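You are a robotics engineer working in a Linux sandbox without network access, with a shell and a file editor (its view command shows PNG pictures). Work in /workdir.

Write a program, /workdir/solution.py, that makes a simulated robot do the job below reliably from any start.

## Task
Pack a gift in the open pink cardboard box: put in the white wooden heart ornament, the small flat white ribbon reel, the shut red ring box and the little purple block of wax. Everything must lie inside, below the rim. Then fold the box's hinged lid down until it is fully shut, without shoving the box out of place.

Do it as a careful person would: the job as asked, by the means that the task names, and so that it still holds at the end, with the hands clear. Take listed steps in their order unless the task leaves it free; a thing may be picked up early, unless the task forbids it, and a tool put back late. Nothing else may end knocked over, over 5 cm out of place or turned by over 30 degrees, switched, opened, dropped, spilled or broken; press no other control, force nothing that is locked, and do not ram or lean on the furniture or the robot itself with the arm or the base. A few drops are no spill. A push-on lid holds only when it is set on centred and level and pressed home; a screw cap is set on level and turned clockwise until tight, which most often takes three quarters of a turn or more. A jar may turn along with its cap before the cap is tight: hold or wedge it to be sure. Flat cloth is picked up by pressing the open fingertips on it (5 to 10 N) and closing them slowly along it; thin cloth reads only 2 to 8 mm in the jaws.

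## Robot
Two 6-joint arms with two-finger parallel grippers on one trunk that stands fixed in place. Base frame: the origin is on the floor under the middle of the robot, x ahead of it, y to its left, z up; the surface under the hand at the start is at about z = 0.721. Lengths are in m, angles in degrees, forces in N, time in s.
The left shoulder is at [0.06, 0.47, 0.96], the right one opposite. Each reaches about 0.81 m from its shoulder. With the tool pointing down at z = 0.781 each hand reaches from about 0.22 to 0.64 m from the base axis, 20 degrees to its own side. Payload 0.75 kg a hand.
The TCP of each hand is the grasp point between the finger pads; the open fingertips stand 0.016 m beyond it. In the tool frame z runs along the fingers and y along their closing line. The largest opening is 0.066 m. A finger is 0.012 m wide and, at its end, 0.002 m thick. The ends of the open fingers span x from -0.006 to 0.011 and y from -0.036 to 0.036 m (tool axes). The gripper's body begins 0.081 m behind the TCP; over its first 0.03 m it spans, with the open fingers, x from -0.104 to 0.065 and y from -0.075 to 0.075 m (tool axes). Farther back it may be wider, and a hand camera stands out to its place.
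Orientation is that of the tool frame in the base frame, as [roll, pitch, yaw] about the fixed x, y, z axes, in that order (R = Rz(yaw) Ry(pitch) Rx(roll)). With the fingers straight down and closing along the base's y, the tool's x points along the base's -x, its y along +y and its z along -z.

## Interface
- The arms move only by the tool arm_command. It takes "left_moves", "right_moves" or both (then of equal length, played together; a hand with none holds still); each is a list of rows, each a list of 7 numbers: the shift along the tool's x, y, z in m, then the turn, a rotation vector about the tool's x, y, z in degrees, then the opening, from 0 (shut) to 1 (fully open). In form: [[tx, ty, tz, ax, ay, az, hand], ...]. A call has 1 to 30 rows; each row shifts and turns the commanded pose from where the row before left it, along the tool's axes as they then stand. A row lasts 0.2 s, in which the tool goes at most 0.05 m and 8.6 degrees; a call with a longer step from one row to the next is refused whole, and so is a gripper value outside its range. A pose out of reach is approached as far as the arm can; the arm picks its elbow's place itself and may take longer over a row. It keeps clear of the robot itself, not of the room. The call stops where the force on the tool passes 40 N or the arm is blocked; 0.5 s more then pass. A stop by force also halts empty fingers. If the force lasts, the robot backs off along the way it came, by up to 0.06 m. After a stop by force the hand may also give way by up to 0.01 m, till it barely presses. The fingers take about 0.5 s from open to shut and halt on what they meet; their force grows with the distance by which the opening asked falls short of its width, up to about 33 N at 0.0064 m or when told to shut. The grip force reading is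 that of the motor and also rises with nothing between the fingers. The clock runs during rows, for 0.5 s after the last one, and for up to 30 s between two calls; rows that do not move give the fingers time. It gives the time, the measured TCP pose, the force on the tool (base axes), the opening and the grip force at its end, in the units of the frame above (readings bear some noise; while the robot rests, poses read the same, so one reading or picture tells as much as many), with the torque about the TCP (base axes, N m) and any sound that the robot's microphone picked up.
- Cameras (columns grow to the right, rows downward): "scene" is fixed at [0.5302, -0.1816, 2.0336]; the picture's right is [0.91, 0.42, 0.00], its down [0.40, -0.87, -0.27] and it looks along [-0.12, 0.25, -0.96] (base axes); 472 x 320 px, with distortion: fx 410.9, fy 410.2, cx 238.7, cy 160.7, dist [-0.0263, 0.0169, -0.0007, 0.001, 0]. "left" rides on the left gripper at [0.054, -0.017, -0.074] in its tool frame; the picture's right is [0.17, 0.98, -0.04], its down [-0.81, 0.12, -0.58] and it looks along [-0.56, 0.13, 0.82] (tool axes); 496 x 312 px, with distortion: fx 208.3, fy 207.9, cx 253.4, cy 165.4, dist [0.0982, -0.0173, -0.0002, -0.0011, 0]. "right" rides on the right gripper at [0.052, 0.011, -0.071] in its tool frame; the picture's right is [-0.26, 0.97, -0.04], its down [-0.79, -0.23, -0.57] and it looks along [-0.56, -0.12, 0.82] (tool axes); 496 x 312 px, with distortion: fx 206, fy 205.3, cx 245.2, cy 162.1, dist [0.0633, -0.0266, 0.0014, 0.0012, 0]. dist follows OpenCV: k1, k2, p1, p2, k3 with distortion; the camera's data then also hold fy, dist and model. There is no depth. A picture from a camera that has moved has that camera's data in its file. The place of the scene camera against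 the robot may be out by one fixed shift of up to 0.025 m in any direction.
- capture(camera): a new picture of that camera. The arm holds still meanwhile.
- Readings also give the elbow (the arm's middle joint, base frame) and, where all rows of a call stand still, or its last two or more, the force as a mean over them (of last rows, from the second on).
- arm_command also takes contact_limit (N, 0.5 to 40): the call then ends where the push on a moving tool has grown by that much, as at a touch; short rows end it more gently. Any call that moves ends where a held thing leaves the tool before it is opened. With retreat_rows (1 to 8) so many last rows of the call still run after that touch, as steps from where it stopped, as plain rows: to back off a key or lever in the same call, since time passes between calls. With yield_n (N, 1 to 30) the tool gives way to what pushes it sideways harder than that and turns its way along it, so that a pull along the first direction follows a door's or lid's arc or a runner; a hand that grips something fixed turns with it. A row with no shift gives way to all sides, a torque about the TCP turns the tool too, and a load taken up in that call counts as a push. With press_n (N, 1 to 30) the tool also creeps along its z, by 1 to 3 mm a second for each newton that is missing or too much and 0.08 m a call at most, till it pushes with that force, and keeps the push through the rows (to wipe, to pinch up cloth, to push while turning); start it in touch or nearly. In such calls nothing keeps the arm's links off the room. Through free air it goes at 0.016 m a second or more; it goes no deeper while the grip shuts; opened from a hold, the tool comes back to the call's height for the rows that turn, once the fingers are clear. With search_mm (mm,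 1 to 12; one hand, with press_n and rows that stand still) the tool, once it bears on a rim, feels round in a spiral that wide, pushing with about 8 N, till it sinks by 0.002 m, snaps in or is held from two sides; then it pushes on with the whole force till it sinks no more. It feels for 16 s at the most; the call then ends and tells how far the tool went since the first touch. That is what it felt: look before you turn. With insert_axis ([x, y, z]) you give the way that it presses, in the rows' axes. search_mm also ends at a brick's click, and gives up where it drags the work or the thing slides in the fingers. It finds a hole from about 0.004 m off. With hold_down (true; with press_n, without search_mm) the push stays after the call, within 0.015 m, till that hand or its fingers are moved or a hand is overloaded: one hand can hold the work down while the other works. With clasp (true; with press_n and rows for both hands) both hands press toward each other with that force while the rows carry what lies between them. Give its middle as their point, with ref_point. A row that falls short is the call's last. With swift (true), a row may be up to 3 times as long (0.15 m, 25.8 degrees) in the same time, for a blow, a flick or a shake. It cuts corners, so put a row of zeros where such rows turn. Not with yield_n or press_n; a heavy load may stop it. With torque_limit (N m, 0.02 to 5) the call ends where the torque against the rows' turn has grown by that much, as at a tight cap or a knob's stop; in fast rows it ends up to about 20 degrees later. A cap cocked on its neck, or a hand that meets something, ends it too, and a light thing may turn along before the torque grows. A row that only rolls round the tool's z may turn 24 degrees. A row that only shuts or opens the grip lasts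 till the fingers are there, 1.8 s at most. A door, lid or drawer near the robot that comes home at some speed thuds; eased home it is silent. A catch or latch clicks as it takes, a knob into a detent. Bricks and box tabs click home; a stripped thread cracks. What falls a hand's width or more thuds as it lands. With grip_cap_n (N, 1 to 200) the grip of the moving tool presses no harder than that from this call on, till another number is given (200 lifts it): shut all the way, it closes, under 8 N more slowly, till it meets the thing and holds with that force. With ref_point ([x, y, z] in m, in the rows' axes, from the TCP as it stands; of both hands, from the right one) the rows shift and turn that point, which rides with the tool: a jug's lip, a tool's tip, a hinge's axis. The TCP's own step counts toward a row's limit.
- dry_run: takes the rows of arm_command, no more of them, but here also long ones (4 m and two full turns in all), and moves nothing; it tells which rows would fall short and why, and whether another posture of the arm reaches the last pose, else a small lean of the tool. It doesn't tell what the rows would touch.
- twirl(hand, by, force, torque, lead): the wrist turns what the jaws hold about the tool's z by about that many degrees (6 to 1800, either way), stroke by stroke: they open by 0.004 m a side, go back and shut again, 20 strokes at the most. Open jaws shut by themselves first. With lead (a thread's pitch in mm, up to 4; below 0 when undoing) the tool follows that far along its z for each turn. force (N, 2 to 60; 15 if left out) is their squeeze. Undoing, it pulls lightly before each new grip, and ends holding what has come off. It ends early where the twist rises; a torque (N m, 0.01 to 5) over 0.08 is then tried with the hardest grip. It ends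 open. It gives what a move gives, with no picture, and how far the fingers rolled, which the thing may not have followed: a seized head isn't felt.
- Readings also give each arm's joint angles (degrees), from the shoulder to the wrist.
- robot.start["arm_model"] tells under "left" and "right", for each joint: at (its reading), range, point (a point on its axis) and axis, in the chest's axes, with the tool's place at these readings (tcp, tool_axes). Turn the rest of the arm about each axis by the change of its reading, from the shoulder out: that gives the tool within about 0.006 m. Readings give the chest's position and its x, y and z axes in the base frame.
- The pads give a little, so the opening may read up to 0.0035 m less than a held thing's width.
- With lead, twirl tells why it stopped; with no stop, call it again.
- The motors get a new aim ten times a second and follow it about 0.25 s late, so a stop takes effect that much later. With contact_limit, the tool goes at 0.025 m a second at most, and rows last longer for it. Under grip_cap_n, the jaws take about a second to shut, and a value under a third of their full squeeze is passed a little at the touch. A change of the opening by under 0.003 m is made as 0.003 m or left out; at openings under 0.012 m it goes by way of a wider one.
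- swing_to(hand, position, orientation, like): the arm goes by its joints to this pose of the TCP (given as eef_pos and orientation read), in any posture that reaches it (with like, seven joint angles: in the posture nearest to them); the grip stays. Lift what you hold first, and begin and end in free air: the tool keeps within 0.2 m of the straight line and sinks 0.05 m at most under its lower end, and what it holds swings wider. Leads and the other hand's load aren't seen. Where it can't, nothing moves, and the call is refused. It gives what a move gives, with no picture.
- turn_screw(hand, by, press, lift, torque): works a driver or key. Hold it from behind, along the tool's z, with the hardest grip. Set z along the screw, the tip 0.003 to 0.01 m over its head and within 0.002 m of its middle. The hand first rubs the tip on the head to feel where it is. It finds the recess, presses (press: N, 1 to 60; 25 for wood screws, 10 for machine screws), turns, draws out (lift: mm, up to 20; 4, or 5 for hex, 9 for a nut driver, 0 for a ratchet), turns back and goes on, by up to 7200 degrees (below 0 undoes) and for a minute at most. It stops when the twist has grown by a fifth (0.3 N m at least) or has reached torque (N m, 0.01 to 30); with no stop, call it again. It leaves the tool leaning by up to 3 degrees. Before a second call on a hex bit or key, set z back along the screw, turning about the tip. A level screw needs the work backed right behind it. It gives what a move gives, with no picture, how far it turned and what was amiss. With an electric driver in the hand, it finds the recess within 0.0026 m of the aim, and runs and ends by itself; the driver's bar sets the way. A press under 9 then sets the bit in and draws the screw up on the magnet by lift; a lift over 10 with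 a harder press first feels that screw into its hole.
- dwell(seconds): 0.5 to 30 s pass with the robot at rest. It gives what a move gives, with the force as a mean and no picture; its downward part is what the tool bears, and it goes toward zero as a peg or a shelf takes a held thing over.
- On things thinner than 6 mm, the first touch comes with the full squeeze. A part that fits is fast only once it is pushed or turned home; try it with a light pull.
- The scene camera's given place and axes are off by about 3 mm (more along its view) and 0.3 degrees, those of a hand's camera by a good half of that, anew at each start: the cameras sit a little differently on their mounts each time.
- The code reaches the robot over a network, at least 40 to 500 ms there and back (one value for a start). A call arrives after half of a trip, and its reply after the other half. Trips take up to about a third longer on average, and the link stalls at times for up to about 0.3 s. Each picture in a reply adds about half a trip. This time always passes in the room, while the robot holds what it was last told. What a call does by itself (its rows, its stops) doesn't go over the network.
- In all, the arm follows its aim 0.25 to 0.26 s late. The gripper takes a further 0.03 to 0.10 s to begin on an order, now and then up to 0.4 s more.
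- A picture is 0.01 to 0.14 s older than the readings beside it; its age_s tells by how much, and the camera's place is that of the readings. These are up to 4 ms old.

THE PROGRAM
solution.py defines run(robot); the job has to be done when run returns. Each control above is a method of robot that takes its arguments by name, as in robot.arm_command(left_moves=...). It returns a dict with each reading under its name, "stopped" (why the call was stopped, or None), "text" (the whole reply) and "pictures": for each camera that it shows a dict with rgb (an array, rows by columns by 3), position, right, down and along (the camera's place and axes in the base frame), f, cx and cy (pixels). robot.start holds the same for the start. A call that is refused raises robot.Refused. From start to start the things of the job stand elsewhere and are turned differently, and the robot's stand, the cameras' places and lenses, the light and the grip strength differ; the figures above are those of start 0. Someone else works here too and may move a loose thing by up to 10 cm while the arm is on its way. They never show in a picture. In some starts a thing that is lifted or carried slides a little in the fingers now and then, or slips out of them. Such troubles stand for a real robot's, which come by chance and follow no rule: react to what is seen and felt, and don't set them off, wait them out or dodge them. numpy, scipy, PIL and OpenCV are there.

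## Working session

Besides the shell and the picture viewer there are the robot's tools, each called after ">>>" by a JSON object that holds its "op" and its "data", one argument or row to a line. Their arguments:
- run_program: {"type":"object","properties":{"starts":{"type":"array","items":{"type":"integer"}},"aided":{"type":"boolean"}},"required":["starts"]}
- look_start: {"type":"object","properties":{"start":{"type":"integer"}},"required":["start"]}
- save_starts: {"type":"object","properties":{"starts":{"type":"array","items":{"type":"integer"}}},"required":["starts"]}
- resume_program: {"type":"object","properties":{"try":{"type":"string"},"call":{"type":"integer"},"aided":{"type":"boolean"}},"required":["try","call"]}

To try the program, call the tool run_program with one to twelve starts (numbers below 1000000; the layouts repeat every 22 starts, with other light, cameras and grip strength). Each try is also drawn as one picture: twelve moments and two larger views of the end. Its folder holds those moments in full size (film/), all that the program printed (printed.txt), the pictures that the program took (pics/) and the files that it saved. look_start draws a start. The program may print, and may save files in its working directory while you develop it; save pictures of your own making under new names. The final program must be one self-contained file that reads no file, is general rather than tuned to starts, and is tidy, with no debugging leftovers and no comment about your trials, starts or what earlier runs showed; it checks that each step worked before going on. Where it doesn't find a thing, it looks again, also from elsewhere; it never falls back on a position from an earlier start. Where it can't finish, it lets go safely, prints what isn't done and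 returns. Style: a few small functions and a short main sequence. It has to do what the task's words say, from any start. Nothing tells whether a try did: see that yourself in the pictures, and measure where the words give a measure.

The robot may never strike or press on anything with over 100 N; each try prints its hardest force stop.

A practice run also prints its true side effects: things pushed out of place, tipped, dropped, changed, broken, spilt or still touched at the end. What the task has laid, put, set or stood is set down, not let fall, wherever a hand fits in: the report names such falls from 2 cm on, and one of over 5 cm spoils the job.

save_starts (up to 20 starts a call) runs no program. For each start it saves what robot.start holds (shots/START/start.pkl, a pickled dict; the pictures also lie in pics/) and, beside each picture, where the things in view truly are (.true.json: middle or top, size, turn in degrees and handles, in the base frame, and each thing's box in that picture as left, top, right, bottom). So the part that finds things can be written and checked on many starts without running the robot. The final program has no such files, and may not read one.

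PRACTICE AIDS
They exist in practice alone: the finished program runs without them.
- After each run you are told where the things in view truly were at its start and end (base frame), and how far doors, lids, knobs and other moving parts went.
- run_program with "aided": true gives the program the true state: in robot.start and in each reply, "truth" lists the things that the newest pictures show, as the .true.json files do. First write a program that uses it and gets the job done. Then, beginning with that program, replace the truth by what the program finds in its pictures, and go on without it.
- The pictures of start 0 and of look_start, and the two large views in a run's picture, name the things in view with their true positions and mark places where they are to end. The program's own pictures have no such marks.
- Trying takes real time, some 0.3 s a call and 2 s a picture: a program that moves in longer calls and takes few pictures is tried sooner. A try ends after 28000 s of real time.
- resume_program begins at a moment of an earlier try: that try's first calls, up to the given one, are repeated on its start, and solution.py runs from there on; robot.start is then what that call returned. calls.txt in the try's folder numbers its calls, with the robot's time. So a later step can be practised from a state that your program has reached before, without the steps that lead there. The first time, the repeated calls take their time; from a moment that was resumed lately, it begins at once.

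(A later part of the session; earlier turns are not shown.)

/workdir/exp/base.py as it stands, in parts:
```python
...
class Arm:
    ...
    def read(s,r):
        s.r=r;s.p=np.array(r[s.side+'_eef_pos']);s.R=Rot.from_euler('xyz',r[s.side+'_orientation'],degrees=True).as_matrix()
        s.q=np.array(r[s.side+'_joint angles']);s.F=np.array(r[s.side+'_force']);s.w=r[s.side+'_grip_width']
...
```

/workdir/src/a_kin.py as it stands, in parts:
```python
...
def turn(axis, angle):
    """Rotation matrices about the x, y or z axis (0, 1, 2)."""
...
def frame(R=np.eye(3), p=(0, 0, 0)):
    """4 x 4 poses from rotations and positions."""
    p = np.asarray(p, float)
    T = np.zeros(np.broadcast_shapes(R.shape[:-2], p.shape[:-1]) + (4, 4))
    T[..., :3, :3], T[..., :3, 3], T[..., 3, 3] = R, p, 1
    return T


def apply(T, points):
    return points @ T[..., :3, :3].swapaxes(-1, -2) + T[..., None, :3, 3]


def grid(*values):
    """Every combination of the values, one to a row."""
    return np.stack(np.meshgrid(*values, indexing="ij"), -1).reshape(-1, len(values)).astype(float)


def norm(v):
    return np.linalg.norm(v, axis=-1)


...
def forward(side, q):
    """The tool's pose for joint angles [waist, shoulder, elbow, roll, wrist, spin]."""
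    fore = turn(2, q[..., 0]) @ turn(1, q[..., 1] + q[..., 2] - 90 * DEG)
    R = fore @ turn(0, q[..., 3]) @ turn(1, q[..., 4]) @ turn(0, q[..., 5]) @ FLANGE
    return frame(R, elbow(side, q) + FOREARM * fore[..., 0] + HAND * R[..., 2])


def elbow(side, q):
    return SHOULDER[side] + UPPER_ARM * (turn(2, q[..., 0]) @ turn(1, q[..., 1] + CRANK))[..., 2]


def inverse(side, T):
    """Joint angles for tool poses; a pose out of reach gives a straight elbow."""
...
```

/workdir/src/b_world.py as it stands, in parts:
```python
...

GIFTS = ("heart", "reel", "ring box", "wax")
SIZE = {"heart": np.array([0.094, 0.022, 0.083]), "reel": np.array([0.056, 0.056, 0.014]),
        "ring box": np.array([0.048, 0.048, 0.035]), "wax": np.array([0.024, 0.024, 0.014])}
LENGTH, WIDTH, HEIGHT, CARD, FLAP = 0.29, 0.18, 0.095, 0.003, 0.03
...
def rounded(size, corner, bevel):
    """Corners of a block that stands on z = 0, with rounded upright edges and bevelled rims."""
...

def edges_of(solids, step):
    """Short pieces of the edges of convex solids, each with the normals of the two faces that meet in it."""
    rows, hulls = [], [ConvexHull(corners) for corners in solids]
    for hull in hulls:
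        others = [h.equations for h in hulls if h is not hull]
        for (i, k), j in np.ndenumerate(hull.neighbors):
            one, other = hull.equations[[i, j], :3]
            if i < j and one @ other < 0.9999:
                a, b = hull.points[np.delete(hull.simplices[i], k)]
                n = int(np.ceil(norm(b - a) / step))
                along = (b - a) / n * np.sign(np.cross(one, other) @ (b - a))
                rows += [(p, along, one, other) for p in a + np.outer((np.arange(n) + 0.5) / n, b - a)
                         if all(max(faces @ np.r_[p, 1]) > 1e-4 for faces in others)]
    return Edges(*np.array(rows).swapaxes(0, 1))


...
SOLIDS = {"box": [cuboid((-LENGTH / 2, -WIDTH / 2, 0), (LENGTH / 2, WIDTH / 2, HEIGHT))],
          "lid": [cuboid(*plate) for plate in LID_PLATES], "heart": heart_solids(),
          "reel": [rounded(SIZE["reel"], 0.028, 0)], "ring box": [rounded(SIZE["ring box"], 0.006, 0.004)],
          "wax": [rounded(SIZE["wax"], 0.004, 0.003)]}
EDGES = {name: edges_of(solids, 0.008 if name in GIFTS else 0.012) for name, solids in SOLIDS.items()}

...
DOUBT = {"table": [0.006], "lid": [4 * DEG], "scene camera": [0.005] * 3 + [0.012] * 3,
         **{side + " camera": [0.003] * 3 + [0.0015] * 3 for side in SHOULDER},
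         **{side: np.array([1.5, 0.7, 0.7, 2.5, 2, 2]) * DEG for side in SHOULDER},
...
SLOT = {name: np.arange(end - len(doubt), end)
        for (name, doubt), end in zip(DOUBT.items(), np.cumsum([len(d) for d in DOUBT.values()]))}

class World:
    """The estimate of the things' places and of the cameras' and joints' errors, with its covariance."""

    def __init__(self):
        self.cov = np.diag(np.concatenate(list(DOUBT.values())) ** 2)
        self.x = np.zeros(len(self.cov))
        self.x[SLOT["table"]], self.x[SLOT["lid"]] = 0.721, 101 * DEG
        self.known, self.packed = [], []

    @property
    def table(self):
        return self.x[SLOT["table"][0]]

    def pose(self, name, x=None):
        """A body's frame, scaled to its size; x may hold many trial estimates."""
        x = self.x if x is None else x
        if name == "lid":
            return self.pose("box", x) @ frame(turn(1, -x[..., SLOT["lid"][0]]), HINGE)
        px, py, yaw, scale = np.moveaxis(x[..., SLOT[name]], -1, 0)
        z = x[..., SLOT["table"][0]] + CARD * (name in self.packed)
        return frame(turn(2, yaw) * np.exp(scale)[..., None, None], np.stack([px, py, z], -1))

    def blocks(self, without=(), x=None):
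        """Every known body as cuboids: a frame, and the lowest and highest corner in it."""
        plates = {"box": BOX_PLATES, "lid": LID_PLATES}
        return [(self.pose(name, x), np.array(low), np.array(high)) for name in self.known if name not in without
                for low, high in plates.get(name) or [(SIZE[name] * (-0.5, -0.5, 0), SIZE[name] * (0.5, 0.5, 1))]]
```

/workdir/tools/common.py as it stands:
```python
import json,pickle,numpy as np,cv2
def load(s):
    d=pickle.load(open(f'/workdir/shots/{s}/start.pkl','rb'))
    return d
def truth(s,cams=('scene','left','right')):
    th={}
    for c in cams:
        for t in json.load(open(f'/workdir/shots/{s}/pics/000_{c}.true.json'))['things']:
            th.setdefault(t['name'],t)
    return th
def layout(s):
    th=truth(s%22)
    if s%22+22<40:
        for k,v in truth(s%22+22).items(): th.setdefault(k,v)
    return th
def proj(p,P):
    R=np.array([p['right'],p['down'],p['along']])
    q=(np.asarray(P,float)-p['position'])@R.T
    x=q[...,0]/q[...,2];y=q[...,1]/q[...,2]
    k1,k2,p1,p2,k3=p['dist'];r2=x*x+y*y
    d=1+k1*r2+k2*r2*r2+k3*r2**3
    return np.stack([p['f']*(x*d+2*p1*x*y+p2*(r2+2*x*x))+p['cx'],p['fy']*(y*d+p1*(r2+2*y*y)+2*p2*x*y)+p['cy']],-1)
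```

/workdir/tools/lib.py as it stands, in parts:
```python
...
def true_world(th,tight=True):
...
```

View /workdir/view/a.png

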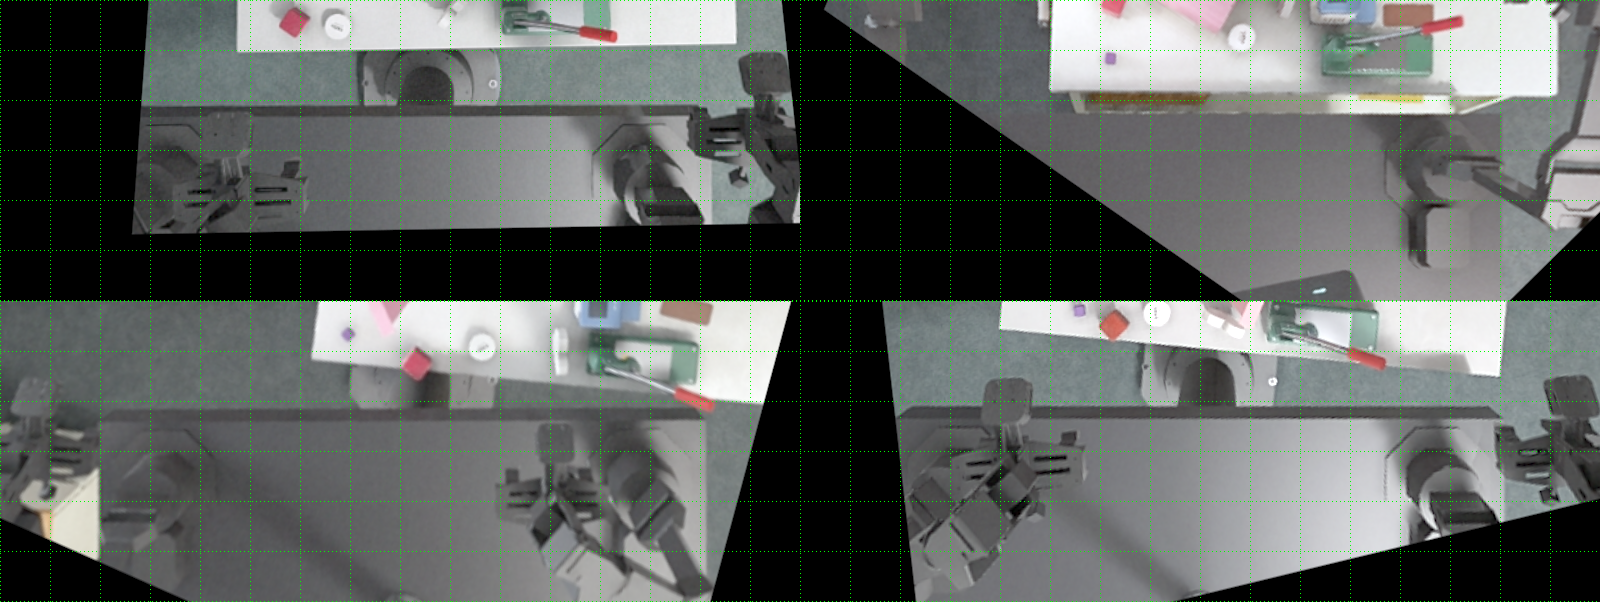

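```bash
cd /workdir; python - <<'E'
s=open('src/b_world.py').read()
s=s.replace('''def edges_of(solids, step):''','''def fingertips():
    """The last 36 mm of the fully open fingers, in the tool frame."""
    tip, root = grid((-0.001, 0.0094), (0.033, 0.0336), (0.016,)), grid((-0.0073, 0.017), (0.033, 0.0476), (-0.02,))
    return [np.vstack([tip, root]) * (1, sign, 1) for sign in (-1, 1)]


def edges_of(solids, step):''')
s=s.replace('''"wax": [rounded(SIZE["wax"], 0.004, 0.003)]}''','''"wax": [rounded(SIZE["wax"], 0.004, 0.003)], "fingers": fingertips()}''')
s=s.replace('''edges_of(solids, 0.008 if name in GIFTS else 0.012)''','''edges_of(solids, {"box": 0.012, "lid": 0.012, "fingers": 0.004}.get(name, 0.008))''')
s=s.replace('[0.003] * 3 + [0.0015] * 3','[0.003] * 3 + [0.0012] * 3')
s=s.replace('''        self.known, self.packed = [], []
''','''        self.known, self.packed = [], []
        self.room = self.inland = None
''')
s=s.replace('''class World:''','''CELL, CORNER, CELLS = 0.01, np.array([0.1, -0.75]), (95, 150)


def cell(points):
    """Indices into the map of the table."""
    index = np.clip(np.rint((points[..., :2] - CORNER) / CELL).astype(int), 0, np.array(CELLS) - 1)
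    return index[..., 0], index[..., 1]


class World:''')
open('src/b_world.py','w').write(s)
E
cat > src/d_plan.py <<'E'
# ---------------------------------------------------------------- planning

LIMITS = np.array([(-120, -90, 25, -115, 14, -168), (120, 67.5, 165, 115, 121, 168)]) * DEG
SOFTNESS = np.array([5, 1.5, 4, 12, 5, 8]) * DEG
HOME = {side: np.array([sign * 5, -30, 92, 0, 108, 0]) * DEG for side, sign in (("left", 1), ("right", -1))}
STAND = (np.eye(4), np.array([-0.3, -0.61, 0.76]), np.array([0.18, 0.61, 0.845]))
DOWN = np.diag([-1.0, 1.0, -1.0])
PAD = np.array([0.004, 0.0, 0.016])
FULL, RISE = 0.066, 0.12
GRIP = {"heart": 0.019, "reel": 0.056, "ring box": 0.048, "wax": 0.024}
TILTS = np.array([-30, -15, 0, 10, 20, 30, 40, 48]) * DEG
Stop = namedtuple("Stop", "cost index pose away")
Transfer = namedtuple("Transfer", "cost side grasp pick spot place")


def opening_for(name):
    return min(FULL, GRIP[name] + 0.022)


def hand_spheres(side, opening, load=()):
    """Rows of x, y, z, radius in the tool frame; the fingers and the points of the load come first."""
    finger = ((0.004, 0.001, 0.011, 0.006), (0.004, 0.004, -0.002, 0.009), (0.004, 0.007, -0.018, 0.012),
              (0.004, 0.01, -0.036, 0.017), (-0.008, 0.014, -0.058, 0.017), (0.016, 0.014, -0.058, 0.017))
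    camera = -0.015 if side == "left" else 0.015
    rows = [(*point, 0.002) for point in load]
    rows += [(x, sign * (opening / 2 + y), z, r) for x, y, z, r in finger for sign in (-1, 1)]
    rows += [(x, y, -0.088, 0.014) for x in (-0.013, 0.013) for y in np.linspace(-0.063, 0.063, 6)]
    rows += [(0.052, camera, -0.074, 0.016), (0.038, camera, -0.09, 0.014), (-0.055, 0, -0.115, 0.025), (-0.085, 0, -0.115, 0.03)]
    return np.array(rows + [(0, 0, z, 0.038) for z in (-0.125, -0.16, -0.2)])


def load_points(name, grasp):
    """A sparse outline of a held gift, in the tool frame."""
    points = EDGES[name].middle
    _, first = np.unique(np.floor(points / 0.024 + 0.5), axis=0, return_index=True)
    return apply(np.linalg.inv(grasp), np.vstack([points[first], extremes(name)]))


def extremes(name):
    corners = np.vstack(SOLIDS[name])
    return corners[np.unique(np.argmax(corners @ turn(2, np.arange(8) * np.pi / 4)[..., 0].T, 0))]


def distance(points, block):
    T, low, high = block
    out = np.abs(apply(np.linalg.inv(T), points) - (low + high) / 2) - (high - low) / 2
    return np.sqrt(np.einsum("...i,...i", *[np.maximum(out, 0)] * 2))


def arm_spheres(side, q, spheres):
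    T, bend = forward(side, q), elbow(side, q)[..., None, :]
    wrist = (T[..., :3, 3] - HAND * T[..., :3, 2])[..., None, :]
    links = [bend + (wrist - bend) * np.linspace(0, 0.85, 6)[:, None], bend + (SHOULDER[side] - bend) * 0.3]
    return np.concatenate([apply(T, spheres[:, :3])] + links, -2), np.r_[spheres[:, 3], np.full(7, 0.04)]


def hazard(world, side, q, spheres, without=(), scale=0.005):
    """The cost of postures: near 0 with room to spare, 1 at a touch and far more beyond it."""
    centres, radii = arm_spheres(side, q, spheres)
    above = centres[..., 2] - world.table
    gap = np.min([above + 0.03 * (radii < 0.0125)] + [distance(centres, b) for b in world.blocks(without) + [STAND]], 0)
    gap = (gap - radii).min(-1)
    cost = np.exp(-gap / scale) + 20 * (gap < 0.001)
    if world.room is not None:
        level = np.clip(np.rint(above / CELL).astype(int), 0, world.room.shape[2] - 1)
        cost += 0.5 * np.exp(-(world.room[(*cell(centres), level)] - radii).min(-1) / (scale + 0.007))
    return cost


def strain(q):
    """The cost of postures near the joints' limits."""
    margin = np.minimum(q - LIMITS[0], LIMITS[1] - q) / SOFTNESS
    cost = 0.4 * np.exp(-np.maximum(margin, 0)).sum(-1) + 0.01 * (q[..., 3] ** 2 + q[..., 5] ** 2)
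    return np.where(margin.min(-1) > 0, cost, np.inf)


def pose_costs(world, side, poses, spheres, without, extra=0.0):
    q = inverse(side, poses)
    cost = strain(q) + extra
    reached = np.flatnonzero(cost < 5)
    for part in np.array_split(reached, len(reached) // 500 + 1):
        cost.flat[part] += hazard(world, side, q.reshape(-1, 6)[part], spheres, without)
    return cost


def shifted(T, offset):
    return frame(T[..., :3, :3], T[..., :3, 3] + offset)


def best_stop(world, side, poses, spheres, without, extra):
    """The safest of many low tool poses, with the straight way up from it."""
    cost = pose_costs(world, side, poses, spheres, without, extra)
    best = np.argsort(cost)[:60]
    ways = UP + (-poses[best, :3, 2] - UP)[:, None] * np.array([0, 0.5, 1])[:, None]
    ways *= RISE / ways[..., 2:]
    line = shifted(poses[best, None, None], ways[:, :, None] * np.linspace(0.15, 1, 6)[:, None])
    along = pose_costs(world, side, line, spheres, without)
    total = cost[best, None] + 0.5 * along.max(2) + 0.3 * along[..., -1] + np.array([0, 0.005, 0.01])
    i, way = np.unravel_index(np.argmin(total), total.shape)
    return Stop(total[i, way], best[i], poses[best[i]], ways[i, way])


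def grasps(name, tilt, lean=0.0):
    """Tool poses in a gift's frame: tilted about the closing line, and leant out of the faces' plane."""
    sides = {"heart": 2, "reel": 24}.get(name, 4)
    R = turn(2, np.arange(sides) * 2 * np.pi / sides) @ turn(0, lean) @ turn(1, -tilt) @ DOWN
    middle = UP * {"heart": 0.047, "ring box": 0.012}.get(name, 0.007)
    tip_height = 0.03 if name == "heart" else 0.001 + 0.0055 * abs(np.sin(tilt))
    return frame(R, middle + R[:, :, 2] * (middle[2] - tip_height) / np.cos(tilt) - R @ PAD)


def upright(T):
    """A body's frame without its scale."""
    return frame(T[:3, :3] / norm(T[:3, 0]), T[:3, 3])


def tilt_cost(tilt):
    return 0.15 * tilt ** 2


def best_pick(world, side, name, tilt):
    leans = np.array([0, -10, 10, -20, 20] if name == "heart" else [0]) * DEG
    options = np.concatenate([grasps(name, tilt, lean) for lean in leans])
    count = len(options) // len(leans)
    stop = best_stop(world, side, upright(world.pose(name)) @ options, hand_spheres(side, opening_for(name)),
                     [name], np.repeat(8 * leans ** 2, count) + tilt_cost(tilt))
    return stop, grasps(name, tilt)[stop.index % count]


def best_place(world, side, name, grasp, spots, extra):
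    spheres = hand_spheres(side, min(FULL, GRIP[name] + 0.012), load_points(name, grasp))
    return best_stop(world, side, spots @ grasp, spheres, [name], extra)


def best_transfer(world, side, name, spots, extra):
    """The cheapest way for one arm to take a gift and set it on one of the spots."""
    best = Transfer(np.inf, side, None, None, None, None)
    for tilt, (pick, grasp) in sorted(((t, best_pick(world, side, name, t)) for t in TILTS), key=lambda o: o[1][0].cost):
        if pick.cost < min(best.cost, 5):
            place = best_place(world, side, name, grasp, spots, extra)
            if pick.cost + place.cost < best.cost:
                best = Transfer(pick.cost + place.cost, side, grasp, pick, spots[place.index], place)
    return best


def box_spots(world, name, side):
    """Poses for a gift in the box, some a little over its floor, and their costs; far ones leave room for later gifts."""
    drops = (0,) if name == "heart" else (0, 0.012)
    x, y, yaw, drop = grid(np.linspace(-0.12, 0.12, 17), np.linspace(-0.065, 0.065, 11), np.arange(24) * 15 * DEG, drops).T
    local = frame(turn(2, yaw), np.c_[x, y, CARD + drop])
    spare = (np.array([LENGTH, WIDTH]) / 2 - CARD - np.abs(apply(local, extremes(name))[..., :2]).max(1)).min(1)
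    spots = upright(world.pose("box")) @ local
    later = sum(other not in world.packed for other in GIFTS if other != name)
    far = norm(spots[:, :2, 3] - SHOULDER[side][:2])
    cost = 30 * drop + (0.6 if name == "heart" else 0.3) * later * (far.max() - far)
    return spots[spare > 0.008], cost[spare > 0.008]


def relay_spots(world, name, side):
    """Poses on free table from which this arm could take a gift into the box, and what that would cost."""
    xy = grid(np.arange(0.2, 0.8, 0.02), np.arange(-0.4, 0.4, 0.02))
    points = np.c_[xy, np.full(len(xy), world.table + 0.01)]
    free = np.min([world.inland[cell(xy)], world.room[(*cell(xy), 1)]] +
                  [distance(points, block) for block in world.blocks([name])], 0) - SIZE[name][0] / 2
    inside = (np.abs(apply(np.linalg.inv(world.pose("box")), points)[:, :2]) < (LENGTH / 2, WIDTH / 2)).all(1)
    reach = np.max([norm(xy - shoulder[:2]) for shoulder in SHOULDER.values()], 0)
    keep = np.flatnonzero((free > 0.012) & ~inside & (reach < 0.71))[:, None]
    spots = frame(turn(2, np.arange(24) * 15 * DEG), points[keep] - 0.01 * UP).reshape(-1, 4, 4)
    cost = np.full(len(spots), np.inf)
    for tilt in TILTS[2:]:
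        options = grasps(name, tilt)[:1 if name == "reel" else None]
        onward = best_place(world, side, name, options[0], *box_spots(world, name, side)).cost + tilt_cost(tilt)
        picks = pose_costs(world, side, spots[:, None] @ options, hand_spheres(side, opening_for(name)), [name], onward)
        cost = np.minimum(cost, picks.min(1))
    if name == "reel":
        cost = np.repeat(cost.reshape(-1, 24).min(1), 24)
    return spots, cost + np.repeat(0.5 * np.exp(-free[keep[:, 0]] / 0.015), 24)


def plan_transfer(world, name):
    """Straight into the box where that is safe; else by way of a spot that both arms reach."""
    best = min((best_transfer(world, side, name, *box_spots(world, name, side)) for side in SHOULDER), key=lambda t: t.cost)
    if best.cost > 1.5:
        for first, second in (("left", "right"), ("right", "left")):
            if min(best_pick(world, first, name, tilt)[0].cost for tilt in TILTS) + 0.7 < min(best.cost, 5):
                spots, cost = relay_spots(world, name, second)
                if len(spots):
                    best = min(best, best_transfer(world, first, name, spots, cost + 0.7), key=lambda t: t.cost)
    return best


E
cat > /tmp/p1.py <<'E'
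exec(open('/workdir/tools/lib.py').read())
def gapof(w,side,T,sp,name):
    q=inverse(side,T);c,r=arm_spheres(side,q,sp);g=np.min([distance(c,b) for b in w.blocks([name])+[STAND]],0)-r
    return round(g.min()*1e3)
for s in map(int,sys.argv[1:]):
    w=true_world(layout(s));w.room=np.full(CELLS+(40,),.3);w.inland=np.full(CELLS,.2)
    if len(w.known)<6: print(s,'missing',w.known)
    for name in GIFTS:
        if name not in w.known: continue
        for k in range(2):
            t0=time.time();t=plan_transfer(w,name)
            if not np.isfinite(t.cost): print(s,name,'NONE');break
            loc=np.linalg.inv(w.pose('box'))@t.spot;ins=abs(loc[0,3])<.145 and abs(loc[1,3])<.09
            print(f"{s:2} {name:8} {t.side:5} cost {t.pick.cost:.2f}+{t.place.cost:.2f} tilt {np.arccos(-t.pick.pose[2,2])/DEG:.0f}/{np.arccos(-t.place.pose[2,2])/DEG:.0f}",'gap',gapof(w,t.side,t.pick.pose,hand_spheres(t.side,opening_for(name)),name),gapof(w,t.side,t.place.pose,hand_spheres(t.side,min(FULL,GRIP[name]+.012),load_points(name,t.grasp)),name),'at',(loc[:3,3]*1e3).round().astype(int) if ins else ('RELAY',t.spot[:2,3]),(inverse(t.side,t.place.pose)/DEG).round().astype(int),f'{time.time()-t0:.1f}s')
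            w.x[SLOT[name]]=[*t.spot[:2,3],np.arctan2(t.spot[1,0],t.spot[0,0]),0]
            if ins: w.packed.append(name);break
E
export OMP_NUM_THREADS=1; (python /tmp/p1.py 0 1 2 3 4 5 6 7 8 9 10 > /tmp/o1 2>&1 &  python /tmp/p1.py 11 12 13 14 15 16 17 18 19 20 21 > /tmp/o2 2>&1; wait); cat /tmp/o1 /tmp/o2
```

```text
/tmp/p1.py:14: RuntimeWarning: invalid value encountered in arccos
  print(f"{s:2} {name:8} {t.side:5} cost {t.pick.cost:.2f}+{t.place.cost:.2f} tilt {np.arccos(-t.pick.pose[2,2])/DEG:.0f}/{np.arccos(-t.place.pose[2,2])/DEG:.0f}",'gap',gapof(w,t.side,t.pick.pose,hand_spheres(t.side,opening_for(name)),name),gapof(w,t.side,t.place.pose,hand_spheres(t.side,min(FULL,GRIP[name]+.012),load_points(name,t.grasp)),name),'at',(loc[:3,3]*1e3).round().astype(int) if ins else ('RELAY',t.spot[:2,3]),(inverse(t.side,t.place.pose)/DEG).round().astype(int),f'{time.time()-t0:.1f}s')
 0 heart    left  cost 0.08+0.21 tilt 30/30 gap 52 21 at [ 75 -13   3] [-24  63  48  24  48 -51] 0.3s
 0 reel     left  cost 0.18+0.37 tilt 40/40 gap 89 10 at [-60 -39   3] [-29  65  52  -3  23   4] 0.5s
 0 ring box left  cost 0.02+0.86 tilt 15/15 gap 52 7 at [-45  26   3] [-31  64  47   5  55 163] 0.4s
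 0 wax      left  cost 0.38+0.90 tilt 30/30 gap 56 6 at [  0 -26  15] [-29  66  43  19  45 -39] 0.4s
 1 heart    right cost 0.66+1.33 tilt 41/40 gap 16 42 at ('RELAY', array([0.34, 0.06])) [ 72  54  71 -51  44  92] 0.6s
 1 heart    left  cost 0.17+0.43 tilt 40/40 gap 42 10 at [ 60 -13   3] [-27  65  47  18  30 -27] 0.2s
 1 reel     right cost 0.07+2.22 tilt 30/30 gap 42 34 at ('RELAY', array([0.4 , 0.06])) [ 62  58  64 -27  35  52] 0.8s
 1 reel     left  cost 0.17+1.35 tilt 40/40 gap 38 4 at [-45 -26  15] [-34  67  46   9  28 -13] 1.4s
 1 ring box right cost 0.12+22.66 tilt 15/15 gap 32 59 at ('RELAY', array([ 0.3 , -0.12])) [56 46 86 -1 64 -3] 0.5s
 1 ring box left  cost 0.32+21.85 tilt 40/40 gap 75 0 at [-15 -13  15] [-35  66  48  28  31 -41] 1.0s
 1 wax      left  cost 0.08+23.39 tilt 30/30 gap 73 -3 at [-60  13  15] [-36  61  54   7  35 167] 0.7s
 2 heart    right cost 0.05+0.93 tilt 30/30 gap 55 52 at ('RELAY', array([0.32, 0.12])) [ 65  56  60   9  34 -16] 1.2s
 2 heart    left  cost 0.03+0.20 tilt 10/10 gap 66 25 at [ 60 -13   3] [-26  62  43   1  65  -7] 0.3s
 2 reel     right cost 0.01+0.86 tilt 10/10 gap 43 64 at ('RELAY', array([ 0.34, -0.1 ])) [ 52  37 100   2  32 -10] 1.5s
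 2 reel     left  cost 0.07+0.08 tilt 30/30 gap 39 18 at [-60 -39   3] [-36  61  56   1  33  -2] 0.4s
 2 ring box right cost 0.13+1.38 tilt 30/30 gap 25 59 at ('RELAY', array([ 0.28, -0.04])) [51 53 74 29 69 52] 2.1s
 2 ring box left  cost 0.02+0.64 tilt 0/0 gap 34 6 at [-30  39   3] [-36  62  48   0  70 149] 0.6s
 2 wax      left  cost 0.92+0.82 tilt 40/40 gap 11 5 at [  0 -52  15] [-40  63  52  44  45 -76] 0.5s
 3 heart    right cost 0.04+1.11 tilt 15/15 gap 30 34 at ('RELAY', array([ 0.4 , -0.08])) [ 54  53  66 -15  68 -59] 0.8s
 3 heart    left  cost 0.06+0.28 tilt 30/30 gap 26 21 at [ 15 -13   3] [-41  61  53   5  37  -9] 0.2s
 3 reel     right cost 0.01+1.85 tilt 0/0 gap 38 35 at ('RELAY', array([ 0.28, -0.08])) [60 42 95  0 44 15] 1.7s
 3 reel     right cost 0.01+1.85 tilt 0/0 gap 35 35 at ('RELAY', array([ 0.28, -0.08])) [60 42 95  0 44 15] 1.7s
 3 ring box left  cost 0.02+1.42 tilt 0/0 gap 48 3 at [90 13 15] [-41  66  40   0  74 -21] 0.5s
 3 wax      left  cost 0.06+1.24 tilt 10/10 gap 39 3 at [90 65 15] [-43  64  45 -10  73 100] 0.5s
 4 heart    left  cost 0.54+0.15 tilt 14/10 gap 101 27 at [-60  13   3] [-11  35 100  -7  36  30] 0.2s
 4 reel     left  cost 0.00+0.17 tilt 0/0 gap 42 17 at [60  0  3] [-19  29 120   0  31  17] 0.7s
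 4 ring box left  cost 0.00+0.65 tilt 0/0 gap 87 4 at [15 52  3] [-22  36 105   0  39  59] 1.0s
 4 wax      left  cost 0.04+0.31 tilt 30/30 gap 32 7 at [105 -52   3] [-20  37 111   9  61  10] 0.5s
 5 heart    right cost 0.01+0.48 tilt 15/15 gap 86 22 at [ 60 -13   3] [  50   62   46  -13   63 -124] 0.2s
 5 reel     right cost 0.03+0.91 tilt 10/10 gap 23 23 at ('RELAY', array([0.28, 0.  ])) [66 46 84 -6 41 25] 1.5s
 5 reel     left  cost 0.06+0.13 tilt 20/20 gap 30 23 at [-30  26   3] [-40  64  48  -3  48   7] 0.8s
 5 ring box left  cost 0.04+0.86 tilt 20/20 gap 23 5 at [-90   0  15] [-43  62  50  21  64 -81] 0.5s
 5 wax      left  cost 0.16+0.38 tilt 0/nan gap 9 15 at [-30 -39   3] [-44  65  44   0  71 152] 0.5s
 6 heart    right cost 0.14+1.03 tilt 40/40 gap 55 39 at ('RELAY', array([0.32, 0.14])) [ 72  59  59 -35  30  52] 0.8s
 6 heart    left  cost 0.09+0.22 tilt 20/20 gap 80 21 at [ 75 -13   3] [-26  60  48  10  54 -30] 0.3s
 6 reel     left  cost 0.11+0.19 tilt 30/30 gap 23 16 at [-60 -26   3] [-33  65  46 -10  40  19] 0.6s
 6 ring box right cost 0.03+1.83 tilt 10/10 gap 32 71 at ('RELAY', array([0.34, 0.04])) [61 56 61  0 53  1] 1.9s
 6 ring box left  cost 0.03+0.76 tilt 15/15 gap 71 6 at [-15  26   3] [-34  58  56   6  51 159] 0.5s
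 6 wax      right cost 0.03+1.64 tilt 20/20 gap 84 36 at ('RELAY', array([ 0.4 , -0.02])) [ 50  48  79  15  35 -36] 1.7s
 6 wax      left  cost 0.08+0.85 tilt 30/30 gap 47 9 at [ 15 -26  15] [-36  67  41  28  55 -62] 0.5s
 7 heart    right cost 0.01+0.42 tilt 10/10 gap 71 20 at [ 60 -13   3] [43 63 41 -3 66 17] 0.2s
 7 reel     left  cost 0.06+22.19 tilt 30/30 gap 31 1 at [-30   0  15] [-43  67  43   8  41 165] 1.6s
 7 ring box left  cost 0.27+22.29 tilt 30/30 gap 34 -1 at [-30 -13  15] [-43  63  49   8  38 164] 1.5s
 7 wax      right cost 0.02+1.44 tilt 15/15 gap 27 2 at [75 26 15] [ 34  62  48  14  62 121] 0.6s
 8 heart    right cost 0.06+0.22 tilt 20/20 gap 36 21 at [-30  13   3] [45 62 45  0 53  0] 0.3s
 8 reel     right cost 0.22+0.65 tilt 40/40 gap 21 6 at [75 39  3] [ 35  66  49  14  26 -20] 0.7s
 8 ring box left  cost 0.04+22.29 tilt 10/10 gap 24 23 at ('RELAY', array([0.28, 0.04])) [-61  41  94  -8  37  35] 1.0s
 8 ring box right cost 0.45+0.68 tilt 15/15 gap 23 6 at [ 45 -26   3] [ 35  64  45   7  57 152] 0.5s
 8 wax      right cost 0.40+1.26 tilt 40/40 gap 40 3 at [15 26 15] [ 34  63  53  42  39 -68] 1.9s
 9 heart    left  cost 1.15+0.19 tilt 36/30 gap 99 21 at [-15  13   3] [-28  63  46  19  45 -38] 0.2s
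 9 reel     left  cost 0.12+1.15 tilt 30/30 gap 28 5 at [90 26 15] [-29  67  42 -21  47  43] 0.5s
 9 ring box left  cost 0.02+1.34 tilt 15/15 gap 49 3 at [-60 -26  15] [ -18   64   45   -8   58 -148] 0.3s
 9 wax      left  cost 0.01+1.23 tilt 15/15 gap 86 5 at [ 75 -26  15] [-34  59  54   6  53 159] 0.4s
10 heart    right cost 0.01+0.33 tilt 15/15 gap 73 17 at [-30 -13   3] [  39   61   45  -12   63 -132] 0.2s
10 reel     right cost 0.10+0.36 tilt 20/20 gap 30 8 at [45 13  3] [ 25  64  46  12  53 -36] 0.6s
10 ring box right cost 0.08+1.88 tilt 0/0 gap 21 2 at [ 75 -39  15] [ 25  63  44   0  73 165] 1.6s
10 wax      right cost 0.06+0.66 tilt 30/30 gap 40 9 at [105  26  15] [ 30  65  45 -28  53  63] 0.4s
/tmp/p1.py:14: RuntimeWarning: invalid value encountered in arccos
  print(f"{s:2} {name:8} {t.side:5} cost {t.pick.cost:.2f}+{t.place.cost:.2f} tilt {np.arccos(-t.pick.pose[2,2])/DEG:.0f}/{np.arccos(-t.place.pose[2,2])/DEG:.0f}",'gap',gapof(w,t.side,t.pick.pose,hand_spheres(t.side,opening_for(name)),name),gapof(w,t.side,t.place.pose,hand_spheres(t.side,min(FULL,GRIP[name]+.012),load_points(name,t.grasp)),name),'at',(loc[:3,3]*1e3).round().astype(int) if ins else ('RELAY',t.spot[:2,3]),(inverse(t.side,t.place.pose)/DEG).round().astype(int),f'{time.time()-t0:.1f}s')
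11 heart    right cost 0.37+1.19 tilt 18/15 gap 36 31 at ('RELAY', array([ 0.28, -0.14])) [ 59  37  96  -5  62 -14] 0.9s
11 heart    left  cost 0.12+0.38 tilt 40/40 gap 35 12 at [ 45 -26   3] [-32  65  46  15  31 -22] 0.2s
11 reel     left  cost 0.04+2.05 tilt 15/15 gap 31 1 at [ 0 39 15] [-36  65  41   5  60 162] 1.3s
11 ring box right cost 0.09+23.35 tilt 30/30 gap 36 47 at ('RELAY', array([ 0.26, -0.14])) [56 49 83  5 78  8] 0.6s
11 ring box right cost 0.01+23.34 tilt 15/15 gap 33 56 at ('RELAY', array([ 0.32, -0.12])) [52 46 82  2 66  6] 0.7s
11 wax      right cost 0.01+23.03 tilt 10/10 gap 89 40 at ('RELAY', array([0.38, 0.  ])) [55 53 67  1 50 -5] 0.7s
11 wax      left  cost 0.08+1.68 tilt 15/15 gap 25 2 at [75 26 15] [ -26   65   40   -7   61 -153] 1.3s
12 heart    left  cost 0.40+0.32 tilt 31/30 gap 17 14 at [ 75 -13   3] [-33  64  45  17  45 -33] 0.3s
12 reel     left  cost 0.19+1.14 tilt 40/40 gap 26 4 at [-30 -26  15] [-42  65  49  24  29 -35] 0.5s
12 ring box left  cost 0.01+1.65 tilt 15/15 gap 33 3 at [-30  39  15] [-41  64  44   5  58 161] 0.8s
12 wax      left  cost 0.33+21.87 tilt 40/40 gap 93 -1 at [-45 -26  15] [-36  66  47 -23  30  34] 0.8s
13 heart    right cost 0.01+0.38 tilt 15/15 gap 31 17 at [-45 -13   3] [ 36  62  44  10  62 140] 0.2s
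13 reel     right cost 0.16+0.34 tilt 40/40 gap 22 11 at [75 39  3] [ 33  66  49 -28  30  41] 0.6s
13 ring box right cost 0.04+1.36 tilt 15/15 gap 28 2 at [ 60 -26   3] [ 28  63  48   5  54 163] 0.5s
13 wax      right cost 0.13+1.34 tilt 30/30 gap 22 3 at [15 13 15] [ 27  66  43  26  52 -58] 0.4s
14 heart    right cost 0.01+1.06 tilt 15/15 gap 79 20 at ('RELAY', array([ 0.26, -0.12])) [60 38 93  0 64  0] 0.8s
14 heart    left  cost 0.10+0.14 tilt 20/20 gap 20 25 at [-75 -13   3] [-45  47  76   9  38 -23] 0.5s
14 reel     left  cost 0.05+0.18 tilt 20/20 gap 25 25 at [ 60 -26   3] [ -42   43   91   27   49 -107] 0.8s
14 ring box left  cost 0.03+0.30 tilt 10/10 gap 31 8 at [0 0 3] [-37  44  86 -11  44  58] 0.8s
14 wax      left  cost 0.15+0.28 tilt 0/0 gap 10 9 at [60 39  3] [-40  37 101   0  42 123] 0.3s
15 heart    right cost 0.02+0.78 tilt 15/15 gap 25 10 at [ 90 -26   3] [  32   65   40   -8   62 -148] 0.2s
15 reel     right cost 0.06+21.93 tilt 30/30 gap 27 1 at [ 0  0 15] [  40   67   43  -16   42 -149] 1.0s
15 ring box right cost 0.07+21.89 tilt 30/30 gap 25 -1 at [  0 -13  15] [  40   65   49  -17   40 -147] 1.2s
15 wax      right cost 0.15+32.92 tilt 15/15 gap 44 -2 at [ 90 -26  15] [  32   66   42   -8   59 -147] 1.4s
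16 heart    right cost 0.13+0.44 tilt 40/40 gap 89 13 at [30 13  3] [ 51  64  50 -26  31  39] 0.2s
16 reel     right cost 0.20+1.63 tilt 30/30 gap 19 29 at ('RELAY', array([0.3 , 0.14])) [ 67  61  58   7  32 -13] 1.1s
16 reel     left  cost 0.02+0.80 tilt 15/15 gap 37 10 at [-45 -13  15] [ -34   58   57   -8   52 -151] 0.8s
16 ring box right cost 0.04+2.14 tilt 10/10 gap 20 24 at ('RELAY', array([0.28, 0.04])) [68 53 70 -5 48 26] 1.3s
16 ring box left  cost 0.01+1.42 tilt 0/0 gap 33 4 at [ 75 -39  15] [-48  62  47   0  71 161] 0.5s
16 wax      right cost 0.06+1.51 tilt 20/20 gap 24 54 at ('RELAY', array([ 0.34, -0.12])) [  43   39  101   32   40 -102] 1.8s
16 wax      left  cost 0.07+0.68 tilt 30/30 gap 32 7 at [-90  13  15] [-36  58  61  19  34 -35] 0.4s
17 heart    right cost 0.12+0.30 tilt 20/20 gap 34 28 at [30 13  3] [43 60 50 -3 51  9] 0.3s
17 reel     left  cost 0.10+1.00 tilt 30/30 gap 18 4 at [-75  13   3] [-44  67  43  23  46 -46] 0.7s
17 ring box right cost 0.09+1.09 tilt 10/10 gap 21 4 at [ 75 -52  15] [  43   63   44   10   77 -115] 0.5s
17 wax      left  cost 0.02+1.05 tilt 15/15 gap 63 12 at [-30 -26  15] [-46  67  39   6  61 157] 0.5s
18 heart    left  cost 0.06+0.29 tilt 30/30 gap 104 17 at [ 30 -13   3] [-29  62  50 -13  40  24] 0.3s
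18 reel     left  cost 0.01+1.63 tilt 15/15 gap 34 1 at [15 39 15] [-38  64  45  11  60 138] 1.3s
18 ring box left  cost 0.01+22.04 tilt 15/15 gap 56 -1 at [15 39 15] [-38  65  44  11  60 138] 0.8s
18 wax      left  cost 0.13+0.99 tilt 15/15 gap 13 4 at [90 26 15] [ -23   62   48  -15   64 -107] 0.4s
19 heart    right cost 0.01+0.46 tilt 15/15 gap 59 24 at [ 75 -13   3] [  38   63   43  -12   65 -127] 0.2s
19 reel     right cost 0.08+23.07 tilt 30/30 gap 34 -3 at [-15 -13  15] [  47   67   41  -26   52 -125] 1.7s
19 ring box right cost 0.15+22.80 tilt 30/30 gap 43 -3 at [-15 -26  15] [ 47  66  42 -26  52  56] 1.3s
19 wax      right cost 0.01+22.91 tilt 0/0 gap 53 -4 at [105 -39  15] [ 32  63  45   0  73 133] 1.5s
20 heart    right cost 0.01+0.71 tilt 15/15 gap 77 15 at [ 75 -26   3] [ 41  65  41   9  62 146] 0.2s
20 reel     right cost 0.01+1.56 tilt 15/15 gap 44 33 at ('RELAY', array([ 0.26, -0.14])) [57 41 97  4 57 10] 1.3s
20 reel     left  cost 0.17+0.71 tilt 40/40 gap 19 5 at [-30  26   3] [-35  65  53 -22  24  31] 0.5s
20 ring box left  cost 0.02+1.43 tilt 15/15 gap 67 2 at [-75 -26  15] [-38  64  44  10  59 141] 0.4s
20 wax      left  cost 0.16+21.76 tilt 40/40 gap 25 -1 at [-30  26  15] [-35  63  54 -21  25  30] 1.7s
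21 heart    right cost 0.08+0.23 tilt 20/20 gap 32 25 at [15 13  3] [ 40  62  47   9  53 -25] 0.3s
21 reel     right cost 0.19+0.78 tilt 15/15 gap 16 6 at [-45 -26   3] [  52   66   42  -10   60 -140] 0.8s
21 ring box right cost 0.01+0.81 tilt nan/nan gap 34 7 at [105 -13  15] [ 35  62  47   0  71 109] 0.6s
21 wax      right cost 0.00+1.00 tilt 0/nan gap 38 6 at [ 45 -52  15] [  42   58   55    0   67 -154] 0.6s
```

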